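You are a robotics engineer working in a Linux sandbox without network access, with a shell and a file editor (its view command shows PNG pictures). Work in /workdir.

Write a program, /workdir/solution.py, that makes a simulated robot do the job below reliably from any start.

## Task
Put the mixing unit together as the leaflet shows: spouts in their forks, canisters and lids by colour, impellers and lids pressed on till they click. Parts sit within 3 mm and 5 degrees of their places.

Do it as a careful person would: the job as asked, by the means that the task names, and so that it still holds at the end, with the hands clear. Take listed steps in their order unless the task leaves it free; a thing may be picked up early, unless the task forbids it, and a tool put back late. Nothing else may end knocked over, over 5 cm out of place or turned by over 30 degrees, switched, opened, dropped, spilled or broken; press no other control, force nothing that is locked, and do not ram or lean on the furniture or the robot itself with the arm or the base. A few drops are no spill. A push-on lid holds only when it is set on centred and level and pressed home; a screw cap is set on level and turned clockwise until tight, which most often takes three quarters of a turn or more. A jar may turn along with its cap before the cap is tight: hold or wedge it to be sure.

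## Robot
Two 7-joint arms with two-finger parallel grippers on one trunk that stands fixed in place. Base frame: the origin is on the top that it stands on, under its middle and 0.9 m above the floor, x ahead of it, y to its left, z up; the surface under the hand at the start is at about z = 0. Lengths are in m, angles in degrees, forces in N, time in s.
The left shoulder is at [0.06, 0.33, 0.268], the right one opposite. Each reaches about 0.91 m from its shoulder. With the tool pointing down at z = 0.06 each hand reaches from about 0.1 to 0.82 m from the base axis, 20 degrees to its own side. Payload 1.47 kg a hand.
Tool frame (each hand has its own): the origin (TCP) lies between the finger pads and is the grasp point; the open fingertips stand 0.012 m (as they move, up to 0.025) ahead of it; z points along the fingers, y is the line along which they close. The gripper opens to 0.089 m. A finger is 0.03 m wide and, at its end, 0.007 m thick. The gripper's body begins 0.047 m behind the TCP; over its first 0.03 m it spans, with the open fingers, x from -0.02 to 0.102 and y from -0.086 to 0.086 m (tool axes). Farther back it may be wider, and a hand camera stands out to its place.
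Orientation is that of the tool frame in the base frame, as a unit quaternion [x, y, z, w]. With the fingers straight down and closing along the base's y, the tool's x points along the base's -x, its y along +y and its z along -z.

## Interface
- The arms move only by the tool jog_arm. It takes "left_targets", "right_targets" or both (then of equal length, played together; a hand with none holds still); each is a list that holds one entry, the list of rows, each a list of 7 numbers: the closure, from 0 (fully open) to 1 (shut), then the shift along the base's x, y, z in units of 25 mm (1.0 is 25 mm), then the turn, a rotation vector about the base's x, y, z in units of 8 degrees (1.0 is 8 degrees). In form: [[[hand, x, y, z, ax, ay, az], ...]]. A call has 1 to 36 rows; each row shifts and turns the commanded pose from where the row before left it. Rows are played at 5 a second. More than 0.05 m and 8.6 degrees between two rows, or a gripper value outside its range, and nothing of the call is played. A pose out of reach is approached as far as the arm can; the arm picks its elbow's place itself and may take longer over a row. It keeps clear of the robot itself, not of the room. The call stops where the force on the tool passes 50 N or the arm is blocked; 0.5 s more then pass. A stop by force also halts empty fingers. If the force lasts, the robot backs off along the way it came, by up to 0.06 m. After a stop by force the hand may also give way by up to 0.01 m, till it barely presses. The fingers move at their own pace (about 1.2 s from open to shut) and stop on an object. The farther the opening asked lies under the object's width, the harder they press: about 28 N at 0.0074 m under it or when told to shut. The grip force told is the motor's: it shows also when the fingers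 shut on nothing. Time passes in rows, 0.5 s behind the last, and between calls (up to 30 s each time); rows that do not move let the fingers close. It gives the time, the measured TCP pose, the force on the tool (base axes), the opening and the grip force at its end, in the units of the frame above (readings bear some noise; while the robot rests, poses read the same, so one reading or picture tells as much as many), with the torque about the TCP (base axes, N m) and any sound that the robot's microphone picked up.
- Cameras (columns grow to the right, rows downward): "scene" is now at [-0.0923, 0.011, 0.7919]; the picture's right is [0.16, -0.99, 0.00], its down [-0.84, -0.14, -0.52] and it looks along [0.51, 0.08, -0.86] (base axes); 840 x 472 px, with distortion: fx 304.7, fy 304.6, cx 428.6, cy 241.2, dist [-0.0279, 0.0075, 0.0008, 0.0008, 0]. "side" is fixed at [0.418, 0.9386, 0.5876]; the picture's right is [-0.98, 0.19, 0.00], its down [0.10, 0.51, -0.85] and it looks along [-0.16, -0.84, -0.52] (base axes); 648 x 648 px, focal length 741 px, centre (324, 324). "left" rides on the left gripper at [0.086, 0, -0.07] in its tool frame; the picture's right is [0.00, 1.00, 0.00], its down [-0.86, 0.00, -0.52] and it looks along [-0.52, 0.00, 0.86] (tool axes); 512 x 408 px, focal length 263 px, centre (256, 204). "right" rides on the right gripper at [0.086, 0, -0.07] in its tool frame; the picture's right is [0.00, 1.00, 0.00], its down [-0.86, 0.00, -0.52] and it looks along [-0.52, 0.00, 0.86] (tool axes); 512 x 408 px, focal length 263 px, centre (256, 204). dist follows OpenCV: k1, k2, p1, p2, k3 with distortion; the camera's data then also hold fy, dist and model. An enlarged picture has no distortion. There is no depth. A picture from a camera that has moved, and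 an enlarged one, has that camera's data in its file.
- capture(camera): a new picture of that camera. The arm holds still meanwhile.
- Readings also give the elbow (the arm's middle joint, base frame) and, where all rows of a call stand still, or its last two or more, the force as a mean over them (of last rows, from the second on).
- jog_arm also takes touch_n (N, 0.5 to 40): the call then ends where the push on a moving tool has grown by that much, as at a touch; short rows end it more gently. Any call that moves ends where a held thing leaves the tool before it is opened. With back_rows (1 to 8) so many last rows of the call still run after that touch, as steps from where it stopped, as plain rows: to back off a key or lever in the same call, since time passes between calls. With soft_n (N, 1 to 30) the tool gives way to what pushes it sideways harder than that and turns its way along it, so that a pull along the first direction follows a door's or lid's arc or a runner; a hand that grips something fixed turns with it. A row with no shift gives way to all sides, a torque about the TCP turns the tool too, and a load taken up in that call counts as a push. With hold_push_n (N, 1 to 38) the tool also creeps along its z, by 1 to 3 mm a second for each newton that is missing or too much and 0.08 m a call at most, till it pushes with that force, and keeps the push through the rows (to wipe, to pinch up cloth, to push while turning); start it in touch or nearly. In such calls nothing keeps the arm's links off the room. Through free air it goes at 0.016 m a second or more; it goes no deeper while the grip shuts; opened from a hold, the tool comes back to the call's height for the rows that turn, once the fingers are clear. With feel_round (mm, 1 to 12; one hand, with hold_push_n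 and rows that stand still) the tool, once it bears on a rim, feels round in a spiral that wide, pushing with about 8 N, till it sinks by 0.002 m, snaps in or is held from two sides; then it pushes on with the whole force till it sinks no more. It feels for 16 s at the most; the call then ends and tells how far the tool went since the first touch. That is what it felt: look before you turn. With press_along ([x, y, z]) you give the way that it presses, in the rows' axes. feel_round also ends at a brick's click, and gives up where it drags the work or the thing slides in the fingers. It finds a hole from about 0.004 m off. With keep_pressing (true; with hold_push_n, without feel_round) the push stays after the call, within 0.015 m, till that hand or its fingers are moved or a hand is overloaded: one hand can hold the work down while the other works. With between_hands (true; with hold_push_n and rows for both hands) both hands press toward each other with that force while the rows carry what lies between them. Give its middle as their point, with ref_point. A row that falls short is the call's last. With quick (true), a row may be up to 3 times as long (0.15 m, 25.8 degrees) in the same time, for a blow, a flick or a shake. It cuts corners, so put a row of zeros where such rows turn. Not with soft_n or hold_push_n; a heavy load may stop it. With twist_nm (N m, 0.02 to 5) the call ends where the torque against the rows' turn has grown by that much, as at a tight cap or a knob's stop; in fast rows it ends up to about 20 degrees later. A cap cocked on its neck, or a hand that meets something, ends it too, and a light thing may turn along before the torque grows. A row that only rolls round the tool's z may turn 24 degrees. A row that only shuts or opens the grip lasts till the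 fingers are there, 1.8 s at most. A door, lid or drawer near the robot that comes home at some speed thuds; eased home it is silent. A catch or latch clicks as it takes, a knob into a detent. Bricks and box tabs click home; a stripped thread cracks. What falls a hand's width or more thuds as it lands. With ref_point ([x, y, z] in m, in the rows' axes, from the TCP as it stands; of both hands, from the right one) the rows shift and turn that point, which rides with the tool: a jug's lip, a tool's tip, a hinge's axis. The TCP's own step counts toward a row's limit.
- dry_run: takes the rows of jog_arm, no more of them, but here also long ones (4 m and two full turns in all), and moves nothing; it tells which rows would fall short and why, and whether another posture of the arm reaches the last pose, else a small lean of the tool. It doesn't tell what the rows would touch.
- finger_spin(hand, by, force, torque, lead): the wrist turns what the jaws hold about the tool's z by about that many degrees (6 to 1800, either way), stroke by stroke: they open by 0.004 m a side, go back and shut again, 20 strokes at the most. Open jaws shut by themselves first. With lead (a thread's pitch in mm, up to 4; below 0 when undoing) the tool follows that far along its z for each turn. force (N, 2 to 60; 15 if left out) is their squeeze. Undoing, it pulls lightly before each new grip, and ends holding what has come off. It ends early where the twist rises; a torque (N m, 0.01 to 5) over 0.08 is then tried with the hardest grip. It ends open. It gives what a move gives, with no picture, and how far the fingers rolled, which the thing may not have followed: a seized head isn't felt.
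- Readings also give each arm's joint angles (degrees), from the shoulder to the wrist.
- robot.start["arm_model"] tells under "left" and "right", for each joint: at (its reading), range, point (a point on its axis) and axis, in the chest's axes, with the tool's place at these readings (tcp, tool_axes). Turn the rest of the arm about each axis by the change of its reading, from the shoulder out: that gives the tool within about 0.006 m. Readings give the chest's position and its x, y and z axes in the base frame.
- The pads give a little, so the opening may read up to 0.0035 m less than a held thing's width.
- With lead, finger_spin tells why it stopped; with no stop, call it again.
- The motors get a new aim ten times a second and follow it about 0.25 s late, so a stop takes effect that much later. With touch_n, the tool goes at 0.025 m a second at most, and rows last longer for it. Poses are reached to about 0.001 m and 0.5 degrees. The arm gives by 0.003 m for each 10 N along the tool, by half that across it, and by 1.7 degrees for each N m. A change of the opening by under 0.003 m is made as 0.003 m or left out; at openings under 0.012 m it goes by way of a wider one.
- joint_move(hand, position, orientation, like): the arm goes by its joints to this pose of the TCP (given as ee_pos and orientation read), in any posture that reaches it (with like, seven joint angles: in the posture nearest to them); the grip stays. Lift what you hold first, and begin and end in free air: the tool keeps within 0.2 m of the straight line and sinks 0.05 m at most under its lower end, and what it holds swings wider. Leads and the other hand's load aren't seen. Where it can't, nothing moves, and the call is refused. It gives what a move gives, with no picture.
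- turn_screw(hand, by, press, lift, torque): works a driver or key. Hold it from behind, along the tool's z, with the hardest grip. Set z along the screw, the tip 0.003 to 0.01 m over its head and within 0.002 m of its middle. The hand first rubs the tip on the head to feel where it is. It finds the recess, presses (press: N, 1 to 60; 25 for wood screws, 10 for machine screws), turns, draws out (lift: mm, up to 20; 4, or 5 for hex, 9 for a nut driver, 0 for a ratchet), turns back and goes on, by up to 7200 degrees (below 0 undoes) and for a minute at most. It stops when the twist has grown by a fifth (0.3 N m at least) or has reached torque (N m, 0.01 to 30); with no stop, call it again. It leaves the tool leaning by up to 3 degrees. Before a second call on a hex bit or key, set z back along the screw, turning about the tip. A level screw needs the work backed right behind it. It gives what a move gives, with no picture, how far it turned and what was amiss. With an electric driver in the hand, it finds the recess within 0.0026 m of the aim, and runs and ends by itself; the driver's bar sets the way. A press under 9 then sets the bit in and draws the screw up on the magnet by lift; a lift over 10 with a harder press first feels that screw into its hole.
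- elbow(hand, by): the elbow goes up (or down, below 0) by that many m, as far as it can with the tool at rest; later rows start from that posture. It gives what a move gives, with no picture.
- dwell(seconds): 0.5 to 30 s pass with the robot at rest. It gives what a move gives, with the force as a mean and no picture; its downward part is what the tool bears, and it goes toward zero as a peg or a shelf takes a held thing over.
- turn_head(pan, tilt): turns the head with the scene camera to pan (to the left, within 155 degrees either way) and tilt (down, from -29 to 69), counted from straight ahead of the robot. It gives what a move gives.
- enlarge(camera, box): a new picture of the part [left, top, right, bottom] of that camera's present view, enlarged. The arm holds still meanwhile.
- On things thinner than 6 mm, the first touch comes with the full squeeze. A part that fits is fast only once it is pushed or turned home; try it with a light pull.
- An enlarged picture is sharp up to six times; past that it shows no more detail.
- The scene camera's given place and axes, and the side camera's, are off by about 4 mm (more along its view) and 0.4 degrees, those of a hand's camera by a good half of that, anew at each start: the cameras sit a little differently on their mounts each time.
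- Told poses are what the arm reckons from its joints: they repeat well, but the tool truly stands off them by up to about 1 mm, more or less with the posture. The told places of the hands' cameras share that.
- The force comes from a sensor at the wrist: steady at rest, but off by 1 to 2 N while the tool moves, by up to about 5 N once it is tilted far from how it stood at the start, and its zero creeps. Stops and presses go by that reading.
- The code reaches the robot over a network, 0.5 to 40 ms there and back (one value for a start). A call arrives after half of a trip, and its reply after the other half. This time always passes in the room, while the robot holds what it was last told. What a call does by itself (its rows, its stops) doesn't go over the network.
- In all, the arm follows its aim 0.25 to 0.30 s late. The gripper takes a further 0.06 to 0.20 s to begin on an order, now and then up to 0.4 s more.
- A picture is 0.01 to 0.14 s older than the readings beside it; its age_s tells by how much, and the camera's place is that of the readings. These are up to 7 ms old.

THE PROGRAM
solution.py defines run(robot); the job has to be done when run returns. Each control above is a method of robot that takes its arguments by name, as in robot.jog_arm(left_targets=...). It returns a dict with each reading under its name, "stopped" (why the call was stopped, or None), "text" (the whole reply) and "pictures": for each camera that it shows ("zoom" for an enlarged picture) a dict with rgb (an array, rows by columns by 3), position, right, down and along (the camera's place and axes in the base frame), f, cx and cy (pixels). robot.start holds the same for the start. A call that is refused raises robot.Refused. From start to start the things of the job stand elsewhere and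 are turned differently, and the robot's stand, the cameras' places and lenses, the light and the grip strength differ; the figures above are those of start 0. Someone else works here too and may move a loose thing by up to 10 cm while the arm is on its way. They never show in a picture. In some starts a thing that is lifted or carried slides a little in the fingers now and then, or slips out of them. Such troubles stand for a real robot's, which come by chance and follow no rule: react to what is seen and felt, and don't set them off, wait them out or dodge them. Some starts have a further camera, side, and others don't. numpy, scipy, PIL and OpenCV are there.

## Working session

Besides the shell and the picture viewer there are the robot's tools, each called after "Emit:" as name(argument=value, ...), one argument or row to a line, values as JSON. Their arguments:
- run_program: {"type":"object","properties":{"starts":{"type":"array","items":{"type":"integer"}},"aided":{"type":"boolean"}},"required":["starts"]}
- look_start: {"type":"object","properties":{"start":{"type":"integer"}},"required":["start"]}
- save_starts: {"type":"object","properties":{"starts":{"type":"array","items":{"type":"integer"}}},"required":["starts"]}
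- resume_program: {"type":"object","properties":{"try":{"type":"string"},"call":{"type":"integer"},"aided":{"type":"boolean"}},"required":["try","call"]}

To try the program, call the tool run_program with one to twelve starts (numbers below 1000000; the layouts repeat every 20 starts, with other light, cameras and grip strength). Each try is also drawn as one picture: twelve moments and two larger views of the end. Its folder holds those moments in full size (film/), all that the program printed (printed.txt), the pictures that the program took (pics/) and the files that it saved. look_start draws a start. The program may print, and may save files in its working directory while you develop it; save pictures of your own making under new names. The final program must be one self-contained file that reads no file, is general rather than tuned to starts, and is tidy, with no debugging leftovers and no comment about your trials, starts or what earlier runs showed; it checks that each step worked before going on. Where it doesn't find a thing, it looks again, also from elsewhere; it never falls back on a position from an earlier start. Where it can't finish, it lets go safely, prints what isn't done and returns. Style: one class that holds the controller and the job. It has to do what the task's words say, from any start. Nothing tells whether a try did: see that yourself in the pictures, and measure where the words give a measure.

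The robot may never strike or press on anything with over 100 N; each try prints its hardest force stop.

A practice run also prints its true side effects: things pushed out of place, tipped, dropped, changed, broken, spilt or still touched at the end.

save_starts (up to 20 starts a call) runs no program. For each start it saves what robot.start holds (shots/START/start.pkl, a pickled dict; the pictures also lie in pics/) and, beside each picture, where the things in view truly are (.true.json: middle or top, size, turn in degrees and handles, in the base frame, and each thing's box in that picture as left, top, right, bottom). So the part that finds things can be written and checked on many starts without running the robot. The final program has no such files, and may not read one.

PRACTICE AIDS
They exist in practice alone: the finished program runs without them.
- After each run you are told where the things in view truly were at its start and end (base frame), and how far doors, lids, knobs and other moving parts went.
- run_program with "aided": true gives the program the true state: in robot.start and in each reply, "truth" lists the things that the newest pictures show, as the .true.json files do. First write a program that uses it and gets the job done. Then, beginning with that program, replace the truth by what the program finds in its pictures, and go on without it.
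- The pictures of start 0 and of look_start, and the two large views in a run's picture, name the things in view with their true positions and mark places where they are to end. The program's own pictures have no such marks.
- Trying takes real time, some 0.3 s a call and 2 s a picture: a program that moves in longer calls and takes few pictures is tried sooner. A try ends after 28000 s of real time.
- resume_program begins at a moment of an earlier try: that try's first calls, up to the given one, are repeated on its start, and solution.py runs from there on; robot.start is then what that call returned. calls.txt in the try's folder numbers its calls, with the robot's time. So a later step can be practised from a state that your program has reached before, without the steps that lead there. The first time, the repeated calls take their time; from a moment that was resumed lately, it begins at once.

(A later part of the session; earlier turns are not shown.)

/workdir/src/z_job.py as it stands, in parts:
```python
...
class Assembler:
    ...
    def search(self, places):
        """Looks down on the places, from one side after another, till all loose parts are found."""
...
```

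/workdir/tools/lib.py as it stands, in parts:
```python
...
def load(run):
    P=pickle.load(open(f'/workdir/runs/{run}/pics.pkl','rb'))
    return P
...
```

```bash
cd /workdir/tools && sed -n '138,162p;212,222p' ../runs/021_start59/log.txt | cut -c1-330; grep -n -B12 -A6 "fell short" ../runs/021_start53/log.txt | cut -c1-300 | head -40
```

```text
  #88 t148.3 jog_arm right_targets=1 [251.8, 109.7, 136.8] F [-0.4, -0.4, 0.0] g 0.0 J [95, 10, -29, 122, 6, 50, -119]  
    proud -0.41
MOUNT COFFEE IMPELLER right
 take coffee impeller right
 plan coffee impeller right
  #89 t149.8 jog_arm right_targets=1 [252.0, 109.9, 136.9] F [-0.3, -0.5, 0.1] g 0.0258 J [95, 10, -29, 122, 7, 50, -119]  
    pick right (148.7,-273.7,41.5 h30.0 t24.0) polar [ 0.21 31.23 -1.23]
  #91 t155.2 jog_arm right_targets=24 [173.1, -259.6, 105.7] F [-0.3, -0.4, 0.0] g 0.0258 J [55, -43, -27, 170, -14, 75, 15]  
  #92 pic 20 right f692
    reg coffee impeller 0.76 d [-0.0 0.1 0.6 -0.1 0.1 0.0]
  #93 t158.9 jog_arm right_targets=14 touch_n=5 [148.6, -273.0, 41.6] F [-0.4, -0.3, 0.4] g 0.0258 J [52, -36, -29, 180, -19, 59, 14]  
  #94 t160.2 jog_arm right_targets=1 [148.6, -273.0, 41.5] F [-0.4, -0.3, 0.3] g 0.0139 J [52, -36, -29, 180, -19, 59, 14]  
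  #95 pic 21 right f559
    reg coffee impeller 0.62 d [-1.0 0.4 -0.0 0.2 -0.1 0.0]
  #96 t161.2 jog_arm right_targets=2 [148.5, -273.1, 47.6] F [-0.5, -0.3, 0.2] g 0.0139 J [51, -38, -29, 179, -18, 62, 14]  {'right hand out of reach, approached as far as the arm can': "row 1 (row 1: the arm would meet the robot's body; short by 0.006 m and 0.0 degrees)"}
 !! the arm fell short
 recover coffee impeller right
  #97 t161.9 jog_arm right_targets=2 [148.4, -273.2, 48.4] F [-0.3, -0.3, 0.1] g 0.0139 J [51, -38, -28, 179, -18, 62, 14]  {'right hand out of reach, approached as far as the arm can': "row 1 (row 1: the arm would meet the robot's body; short by 0.029 m and 0.0 degrees)"}
MOUNT COFFEE IMPELLER right
  #98 dry {'right hand would fall short': "row 1 (row 1: the arm would meet the robot's body; short by 0.075 m and 0.0 degrees; another posture of the arm reaches the last pose)"}
  #99 dry {'right hand would fall short': "row 1, 2 (row 1: the arm would meet the robot's body; short by 0.075 m and 0.0 degrees; another posture of the arm reaches the last pose)"}
  #100 dry {'right hand would fall short': "row 1 (row 1: the arm would meet the robot's body; short by 0.06 m and 0.0 degrees; another posture of the arm reaches the last pose)"}
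  #101 dry {'right hand would fall short': "row 1 (row 1: the arm would meet the robot's body; short by 0.06 m and 0.0 degrees; another posture of the arm reaches the last pose)"}
  #102 dry {'right hand would fall short': "row 1, 2 (row 1: the arm would meet the robot's body; short by 0.075 m and 0.0 degrees; another posture of the arm reaches the last pose)"}
 set_down coffee impeller right
 !! there is no place to set it down
 recover coffee impeller right
  #152 t165.6 jog_arm right_targets=2 [148.4, -273.2, 48.3] F [-0.4, -0.3, 0.0] g 0.0139 J [51, -38, -28, 179, -18, 62, 14]  {'right hand out of reach, approached as far as the arm can': "row 1 (row 1: the arm would meet the robot's body; short by 0.03 m and 0.0 degrees)"}
MOUNT COFFEE IMPELLER right
  #153 dry {'right hand would fall short': "row 1 (row 1: the arm would meet the robot's body; short by 0.012 m and 0.0 degrees; another posture of the arm reaches the last pose)"}
  #154 dry {'right hand would fall short': "row 1 (row 1: the arm would meet the robot's body; short by 0.012 m and 0.0 degrees; another posture of the arm reaches the last pose)"}
 bring coffee impeller right
  #156 t166.4 jog_arm right_targets=20 [148.4, -273.2, 48.3] F [-0.4, -0.3, 0.1] g 0.0139 J [51, -38, -28, 179, -18, 62, 14]  {'right hand out of reach, approached as far as the arm can': "row 1 (row 1: the arm would meet the robot's body; short by 0.015 m and 0.0 degrees)"}
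 !! the arm fell short
 recover coffee impeller right
  #157 t167.1 jog_arm right_targets=2 [148.4, -273.2, 48.3] F [-0.4, -0.3, 0.1] g 0.0139 J [51, -38, -28, 179, -18, 62, 14]  {'right hand out of reach, approached as far as the arm can': "row 1 (row 1: the arm would meet the robot's body; short by 0.03 m and 0.0 degrees)"}
125-    reg tea impeller 0.78 d [-0.5 -0.7 -0.0 -0.1 0.0 0.0]
126-  #80 t134.3 jog_arm right_targets=15 touch_n=5 [238.7, -292.1, 40.0] F [-0.3, 0.4, 0.0] g 0.0259 J [70, -52, -69, 172, -59, 66, 18]  
127-  #81 t135.6 jog_arm right_targets=1 [238.7, -292.1, 40.0] F [-0.4, 0.3, 0.0] g 0.014 J [70, -52, -69, 172, -59, 66, 18]  
128-  #82 pic 19 right f511
129-    reg tea impeller 0.58 d [-1.5 -0.6 -0.1 -3.6 4.0 0.1]
130-  #83 t136.7 jog_arm right_targets=2 [245.5, -286.1, 91.4] F [-0.1, 0.4, -0.4] g 0.014 J [69, -59, -57, 168, -48, 77, 17]  
131- bring tea impeller right
132-  #85 t141.9 jog_arm right_targets=22 [256.6, 110.5, 175.1] F [-0.2, -0.2, 0.5] g 0.014 J [172, -42, -89, 118, -52, 72, -76]  
133-  #86 pic 20 right f269
134-    reg tea impeller 0.70 d [-0.0 -0.9 -0.9 3.0 -3.6 -0.0]
135-    reg chassis 0.72 d [0.6 -0.3 0.0 0.0 -0.0 0.4]
136-  #87 t143.2 jog_arm right_targets=2 [252.7, 108.7, 120.0] F [0.5, -0.4, 0.5] g 0.014 J [175, -55, -90, 122, -69, 77, -65]  {'right hand out of reach, approached as far as the arm can': 'row 2 (row 2: joint 1 at its end (1 is at the shoulder); short by 0.017 m and 1.0 degrees)'}
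137: !! the arm fell short
138- recover tea impeller right
139-  #88 t144.1 jog_arm right_targets=2 [252.8, 108.9, 180.6] F [0.5, -0.5, 0.1] g 0.014 J [173, -52, -83, 118, -62, 82, -69]  
140-MOUNT TEA IMPELLER right
141-  #89 dry {'right hand would fall short': 'row 4 (row 4: joint 1 at its end (1 is at the shoulder); short by 0.054 m and 0.0 degrees; another posture of the arm reaches the last pose)'}
142-  #90 dry {'right hand would fall short': 'row 3, 4, 5 (row 3: joint 1 at its end (1 is at the shoulder); short by 0.007 m and 6.0 degrees; another posture of the arm reaches the last pose)'}
143- bring tea impeller right
```

```bash
cd /workdir && python - <<'E'
import re,glob,numpy as np
for f in sorted(glob.glob('runs/02[01]*/log.txt')):
    J={'left':[],'right':[]}
    for l in open(f):
        m=re.search(r'jog_arm (left|right)_targets.* J \[([^]]*)\]',l)
        if m: J[m[1]].append([int(x) for x in m[2].split(',')])
    print(f[5:16],*[f"{h} J1 {np.min(j,0)[0]}..{np.max(j,0)[0]} J2 {np.min(j,0)[1]}..{np.max(j,0)[1]} J3 {np.min(j,0)[2]}..{np.max(j,0)[2]} |" for h,j in J.items()])
E
grep -h -A3 -i "elbow" runs/0*/calls.txt | head -5; sed -n '1,400p' runs/021_start40/log.txt | grep -n -B14 -A4 "left the tool" | cut -c1-220
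```

```text
020_start0/ left J1 -12..102 J2 -71..-14 J3 -82..16 | right J1 2..80 J2 -47..9 J3 -56..7 |
020_start13 left J1 -6..67 J2 -57..45 J3 -48..20 | right J1 1..96 J2 -50..14 J3 -57..2 |
020_start19 left J1 -15..146 J2 -89..-17 J3 -84..31 | right J1 19..107 J2 -74..5 J3 -56..-31 |
020_start2/ left J1 -22..50 J2 -47..3 J3 -36..38 | right J1 10..175 J2 -82..0 J3 -120..-6 |
020_start7/ left J1 -19..45 J2 -42..-24 J3 -37..31 | right J1 3..83 J2 -38..12 J3 -53..4 |
020_start9/ left J1 -37..70 J2 -73..40 J3 -85..50 | right J1 -3..90 J2 -51..24 J3 -57..-3 |
021_start40 left J1 -7..86 J2 -59..-12 J3 -74..24 | right J1 10..102 J2 -63..10 J3 -57..-11 |
021_start41 left J1 -31..101 J2 -49..47 J3 -58..35 | right J1 12..175 J2 -59..10 J3 -104..-22 |
021_start43 left J1 -60..4 J2 -61..-19 J3 -10..46 | right J1 -16..70 J2 -29..39 J3 -45..17 |
021_start44 left J1 -19..79 J2 -44..37 J3 -54..26 | right J1 -19..81 J2 -48..22 J3 -56..19 |
021_start46 left J1 -26..58 J2 -47..32 J3 -38..32 | right J1 11..175 J2 -85..50 J3 -117..-12 |
021_start47 left J1 -30..70 J2 -44..34 J3 -50..38 | right J1 2..90 J2 -55..22 J3 -57..3 |
021_start48 left J1 16..108 J2 -75..29 J3 -113..-4 | right J1 -32..78 J2 -44..36 J3 -56..29 |
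021_start50 left J1 -26..73 J2 -55..32 J3 -52..27 | right J1 -15..76 J2 -41..28 J3 -55..19 |
021_start51 left J1 -23..104 J2 -50..3 J3 -61..45 | right J1 -2..137 J2 -60..22 J3 -81..-3 |
021_start53 left J1 -21..69 J2 -41..32 J3 -46..30 | right J1 5..175 J2 -68..32 J3 -93..-13 |
021_start58 left J1 2..62 J2 -37..-24 J3 -50..17 | right J1 -5..80 J2 -38..12 J3 -51..12 |
021_start59 left J1 -64..21 J2 -53..-19 J3 -15..98 | right J1 10..106 J2 -56..14 J3 -57..-12 |
2 3.8 s elbow
3 6.9 s jog_arm
4 8.4 s elbow
5 8.4 s enlarge
6 9.5 s dwell
81-  #53 t108.0 jog_arm left_targets=2 [251.6, 66.6, 209.6] F [0.8, -0.5, -0.3] g 0.056 J [84, -20, -39, 136, 7, 73, -125]  
82- take pan left
83- plan pan left
84-  #54 t109.7 jog_arm left_targets=1 [251.7, 66.5, 209.4] F [0.7, -0.1, -0.2] g 0.06 J [84, -20, -39, 136, 7, 73, -125]  
85-    pick left (168.7,51.8,162.0 h10.6 t0.2) polar [  0.3  -68.75  79.31]
86-  #56 t115.7 jog_arm left_targets=27 [168.4, 51.2, 232.7] F [0.2, 0.3, -0.5] g 0.06 J [50, -36, 16, 147, 10, 68, 70]  
87-  #57 pic 13 left f368
88-    reg pan 0.78 d [1.3 -0.4 1.5 -0.1 -0.1 -0.3]
89-  #58 t119.3 jog_arm left_targets=14 touch_n=5 [168.6, 50.8, 163.6] F [-0.3, 0.4, 0.1] g 0.06 J [50, -31, 19, 155, 11, 55, 70]  
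90-  #59 t121.0 jog_arm left_targets=1 [168.6, 50.8, 163.7] F [-0.6, 0.3, 0.5] g 0.048 J [50, -31, 19, 155, 11, 55, 70]  
91-  #60 pic 14 left f274
92-    reg pan 0.76 d [0.2 -0.1 -0.1 -0.1 -0.1 0.0]
93-  #61 t122.2 jog_arm left_targets=2 [168.2, 51.0, 215.5] F [-0.3, 0.4, -0.8] g 0.048 J [51, -35, 16, 149, 10, 65, 70]  
94- bring pan left
95:  #63 t123.6 jog_arm left_targets=14 [212.6, 65.9, 204.6] F [-0.6, 0.4, -0.5] g 0.0227 J [53, -32, 7, 150, 4, 62, 40] stopped in row 5 (left hand): the held thing left the tool 
96- !! it slipped out of the fingers
97- recover pan left
98-  #64 t124.5 jog_arm left_targets=2 [212.8, 66.0, 263.9] F [-0.2, 0.3, -0.5] g 0.0 J [52, -34, 6, 141, 4, 73, 40]  
99- stocktake  left
```

```bash
cd /workdir && grep -l "elbow" runs/0*/calls.txt; d=$(dirname $(grep -l "elbow" runs/0*/calls.txt | head -1)); grep -n -i "elbow" $d/solution.py | head; grep -i -B1 -A1 "elbow" $d/printed.txt | cut -c1-400 | head -24; grep -E "jog_arm right|MOUNT" runs/021_start46/log.txt | sed -E 's/.*targets=([0-9]+) (touch_n=. )?(\[[^]]*\]).* J (\[[^]]*\]).*/\1 \3 \4/' | awk '$1>9 || /MOUNT/' | head -30
```

```text
runs/006_start20/calls.txt
runs/006_start22/calls.txt
runs/006_start23/calls.txt
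runs/006_start26/calls.txt
runs/006_start29/calls.txt
runs/006_start31/calls.txt
runs/006_start33/calls.txt
runs/006_start39/calls.txt
46:        d.st=robot.elbow(hand=h,by=0.2); print(d.st[h+'_joint angles'],d.st['time'],d.st['stopped'])
24 [249.9, -659.4, 300.0] [11, -39, -54, 122, -30, 84, -52]
36 [289.7, 36.9, 240.4] [80, -8, -20, 123, -3, 65, -90]
16 [295.0, 101.0, 235.4] [75, 4, -14, 111, 1, 65, -1]
16 [307.9, 27.8, 235.0] [68, -7, -12, 123, -1, 63, 95]
12 [370.9, -155.2, 237.0] [68, -27, -34, 137, -16, 67, 14]
16 [250.2, -659.1, 299.9] [27, -56, -57, 121, -44, 96, -39]
22 [261.6, -138.1, 185.7] [84, -46, -37, 155, -28, 67, -41]
MOUNT PAN right
15 [220.0, 313.8, 102.7] [105, 40, -40, 101, 81, 42, -94]
14 [205.1, 349.8, 44.9] [102, 50, -36, 92, 86, 40, -94]
31 [181.5, 84.3, 179.6] [128, 46, -70, 92, 23, 102, 142]
MOUNT PAN right
28 [184.0, 31.9, 180.3] [109, -41, -57, 165, -52, 13, 8]
MOUNT TEA IMPELLER right
17 [217.9, -305.7, 107.9] [62, -76, -57, 170, -47, 91, 43]
14 [203.5, -306.8, 40.9] [58, -70, -73, 177, -63, 80, 43]
27 [262.2, 109.5, 171.4] [173, -64, -82, 114, -64, 87, -71]
MOUNT TEA IMPELLER right
10 [238.8, -158.4, 100.0] [103, -83, -72, 164, -64, 83, -42]
17 [235.3, -154.7, 42.8] [101, -83, -88, 166, -77, 75, -45]
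15 [290.8, -69.3, 237.5] [114, -44, -52, 136, -34, 77, 31]
16 [249.8, -659.8, 299.6] [45, -78, -52, 118, -59, 116, -26]
27 [180.8, -90.2, 186.1] [122, -63, -49, 154, -43, 80, -26]
MOUNT TEA IMPELLER right
15 [225.9, -142.5, 38.8] [113, -62, -81, 166, -75, 65, -32]
11 [252.2, 109.1, 174.7] [171, -53, -85, 116, -55, 78, -75]
MOUNT COFFEE IMPELLER right
28 [266.7, -297.3, 107.2] [53, -67, -52, 172, -50, 72, 47]
15 [265.7, -296.9, 38.1] [56, -52, -69, 176, -66, 54, 51]
16 [250.5, -659.2, 301.0] [42, -73, -54, 118, -56, 112, -28]
```

```bash
cd /workdir && sed -n 40,48p runs/006_start20/solution.py; head -8 runs/006_start20/printed.txt runs/006_start23/printed.txt| cut -c1-200; python - <<'E'
import pickle,numpy as np
st=pickle.load(open('shots/0/start.pkl','rb'))
for h in ('left','right'):
    m=st['arm_model'][h]; print(h,{k:v for k,v in m.items() if k!='joints'}); 
    for j in m.get('joints',[]): print('  ',j)
E
```

```text
    ch=[t for t in robot.start['truth'] if 'chassis' in t['name']][0]['centre']
    def pic(cam,box,tag):
        p=d.pic(cam,box,tag); p['truth']=robot.dwell(seconds=0.5).get('truth',[]); tr(p)
    def zoom(h,z,tag,c=(256,204)): pic(h,[c[0]-256/z,c[1]-204/z,c[0]+256/z,c[1]+204/z],tag)
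    def park(h,s):
        d.go(h,[0.3,s*0.48,0.33],Rz(s*70)@DOWN,step=0.045)
        d.st=robot.elbow(hand=h,by=0.2); print(d.st[h+'_joint angles'],d.st['time'],d.st['stopped'])
    try:
        park('left',1); park('right',-1)
==> runs/006_start20/printed.txt <==
go left [0.3  0.48 0.33] err [-0.2 -0.5 -0.1] 0.12 None [6.5, -44.2, -25.1, 132.8, -17.4, 88.6, -121.5] 2.6
[-15.4, -39.5, -11.1, 133.5, -7.3, 85.5, -133.5] 3.8 None
go right [ 0.3  -0.48  0.33] err [ 0.   0.3 -0.3] 0.25 None [25.1, -52.2, -34.8, 131.8, -26.8, 94.1, -110.2] 6.9
[-17.6, -39.2, -9.9, 133.5, -6.1, 85.3, -134.9] 8.4 None
go right [ 0.292 -0.105  0.257] err [-0.1 -1.5 -0.1] 0.23 None [-9.8, -43.2, 41.8, 138.6, 27.9, 78.0, -72.8] 14.6
go right [0.27  0.113 0.238] err [ 0.2  0.  -0.7] 0.32 None [-42.5, -51.1, 81.0, 107.1, 50.5, 86.3, 28.8] 18.7
go right [0.222 0.161 0.238] err [0.6 0.1 1.3] 0.2 None [-40.6, -36.2, 94.8, 102.5, 37.2, 77.0, -44.5] 22.7
go right [0.174 0.113 0.238] err [-1.2 -0.1  0.5] 0.43 None [-7.0, -14.0, 77.4, 117.6, 15.1, 66.4, -116.4] 27.0

==> runs/006_start23/printed.txt <==
go left [0.3  0.48 0.33] err [0.5 0.  0.1] 0.33 None [-104.5, -61.6, 39.5, 130.4, 35.2, 101.9, 175.2] 2.4
[-104.4, -61.4, 39.5, 130.3, 35.1, 101.9, 175.2] 3.2 None
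go right [ 0.3  -0.48  0.33] err [ 0.5  0.6 -0.1] 0.33 None [-4.0, -41.6, -18.8, 133.3, -12.3, 86.6, -127.8] 6.8
[-15.4, -39.6, -11.2, 133.5, -7.1, 85.4, -133.8] 7.8 None
go right [ 0.329 -0.002  0.257] err [-1.4 -0.4 -0.2] 0.11 None [-13.1, -19.4, 57.2, 122.1, 17.2, 69.6, -53.5] 14.7
go right [0.368 0.21  0.238] err [ 0.  -0.3 -0.1] 0.16 None [30.8, 38.0, 45.4, 72.4, -26.5, 80.0, 74.5] 18.8
go right [0.32  0.258 0.238] err [-0.4  0.3  0.3] 0.32 None [30.6, 59.9, 79.7, 60.6, -58.6, 96.3, 0.2] 23.4
go right [0.272 0.21  0.238] err [42.1 42.3 -0.3] 78.88 None [29.2, 73.2, 102.5, 62.9, -79.8, 108.3, -5.6] 26.1
left {'at': [82.54, -24.78, -49.48, 120.01, -19.07, 77.47, -139.94], 'range': [[-175.0, 175.0], [-116.0, 118.0], [-175.0, 175.0], [-3.0, 181.0], [-175.0, 175.0], [-95.0, 178.0], [-175.0, 175.0]], 'point': [[0.06, 0.33, 0.0], [0.06, 0.33, 0.0], [0.0441, 0.4518, 0.2661], [0.0877, 0.4262, 0.2804], [0.3718, 0.2199, 0.2771], [0.3718, 0.2199, 0.2771], [0.4298, 0.171, 0.18]], 'axis': [[0.0, 0.0, -1.0], [0.9915, 0.1298, 0.0], [0.0544, -0.4155, -0.9079], [0.5547, 0.7687, -0.3186], [-0.7462, 0.6289, 0.2183], [0.6445, 0.7646, 0.0004], [0.0008, -0.0012, 1.0]], 'slides': [False, False, False, False, False, False, False], 'tcp': [0.4297, 0.1712, 0.0302], 'tool_axes': [[-1.0, 0.0012, 0.0008], [0.0012, 1.0, 0.0012], [-0.0008, 0.0012, -1.0]]}
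right {'at': [63.34, -24.74, -23.63, 112.27, -9.7, 90.61, -138.45], 'range': [[-175.0, 175.0], [-116.0, 118.0], [-175.0, 175.0], [-3.0, 181.0], [-175.0, 175.0], [-95.0, 178.0], [-175.0, 175.0]], 'point': [[0.06, -0.33, 0.0], [0.06, -0.33, 0.0], [0.005, -0.4396, 0.2661], [0.0434, -0.41, 0.2863], [0.3077, -0.193, 0.3663], [0.3077, -0.193, 0.3663], [0.3646, -0.1427, 0.2693]], 'axis': [[0.0, 0.0, 1.0], [-0.8937, 0.4487, 0.0], [-0.1878, -0.374, 0.9082], [-0.6554, 0.7364, 0.1677], [0.7482, 0.6634, 0.0105], [-0.6635, 0.7482, -0.0007], [0.0003, -0.0007, -1.0]], 'slides': [False, False, False, False, False, False, False], 'tcp': [0.3646, -0.1428, 0.1195], 'tool_axes': [[-1.0, -0.0003, -0.0003], [-0.0003, 1.0, -0.0007], [0.0003, -0.0007, -1.0]]}
```

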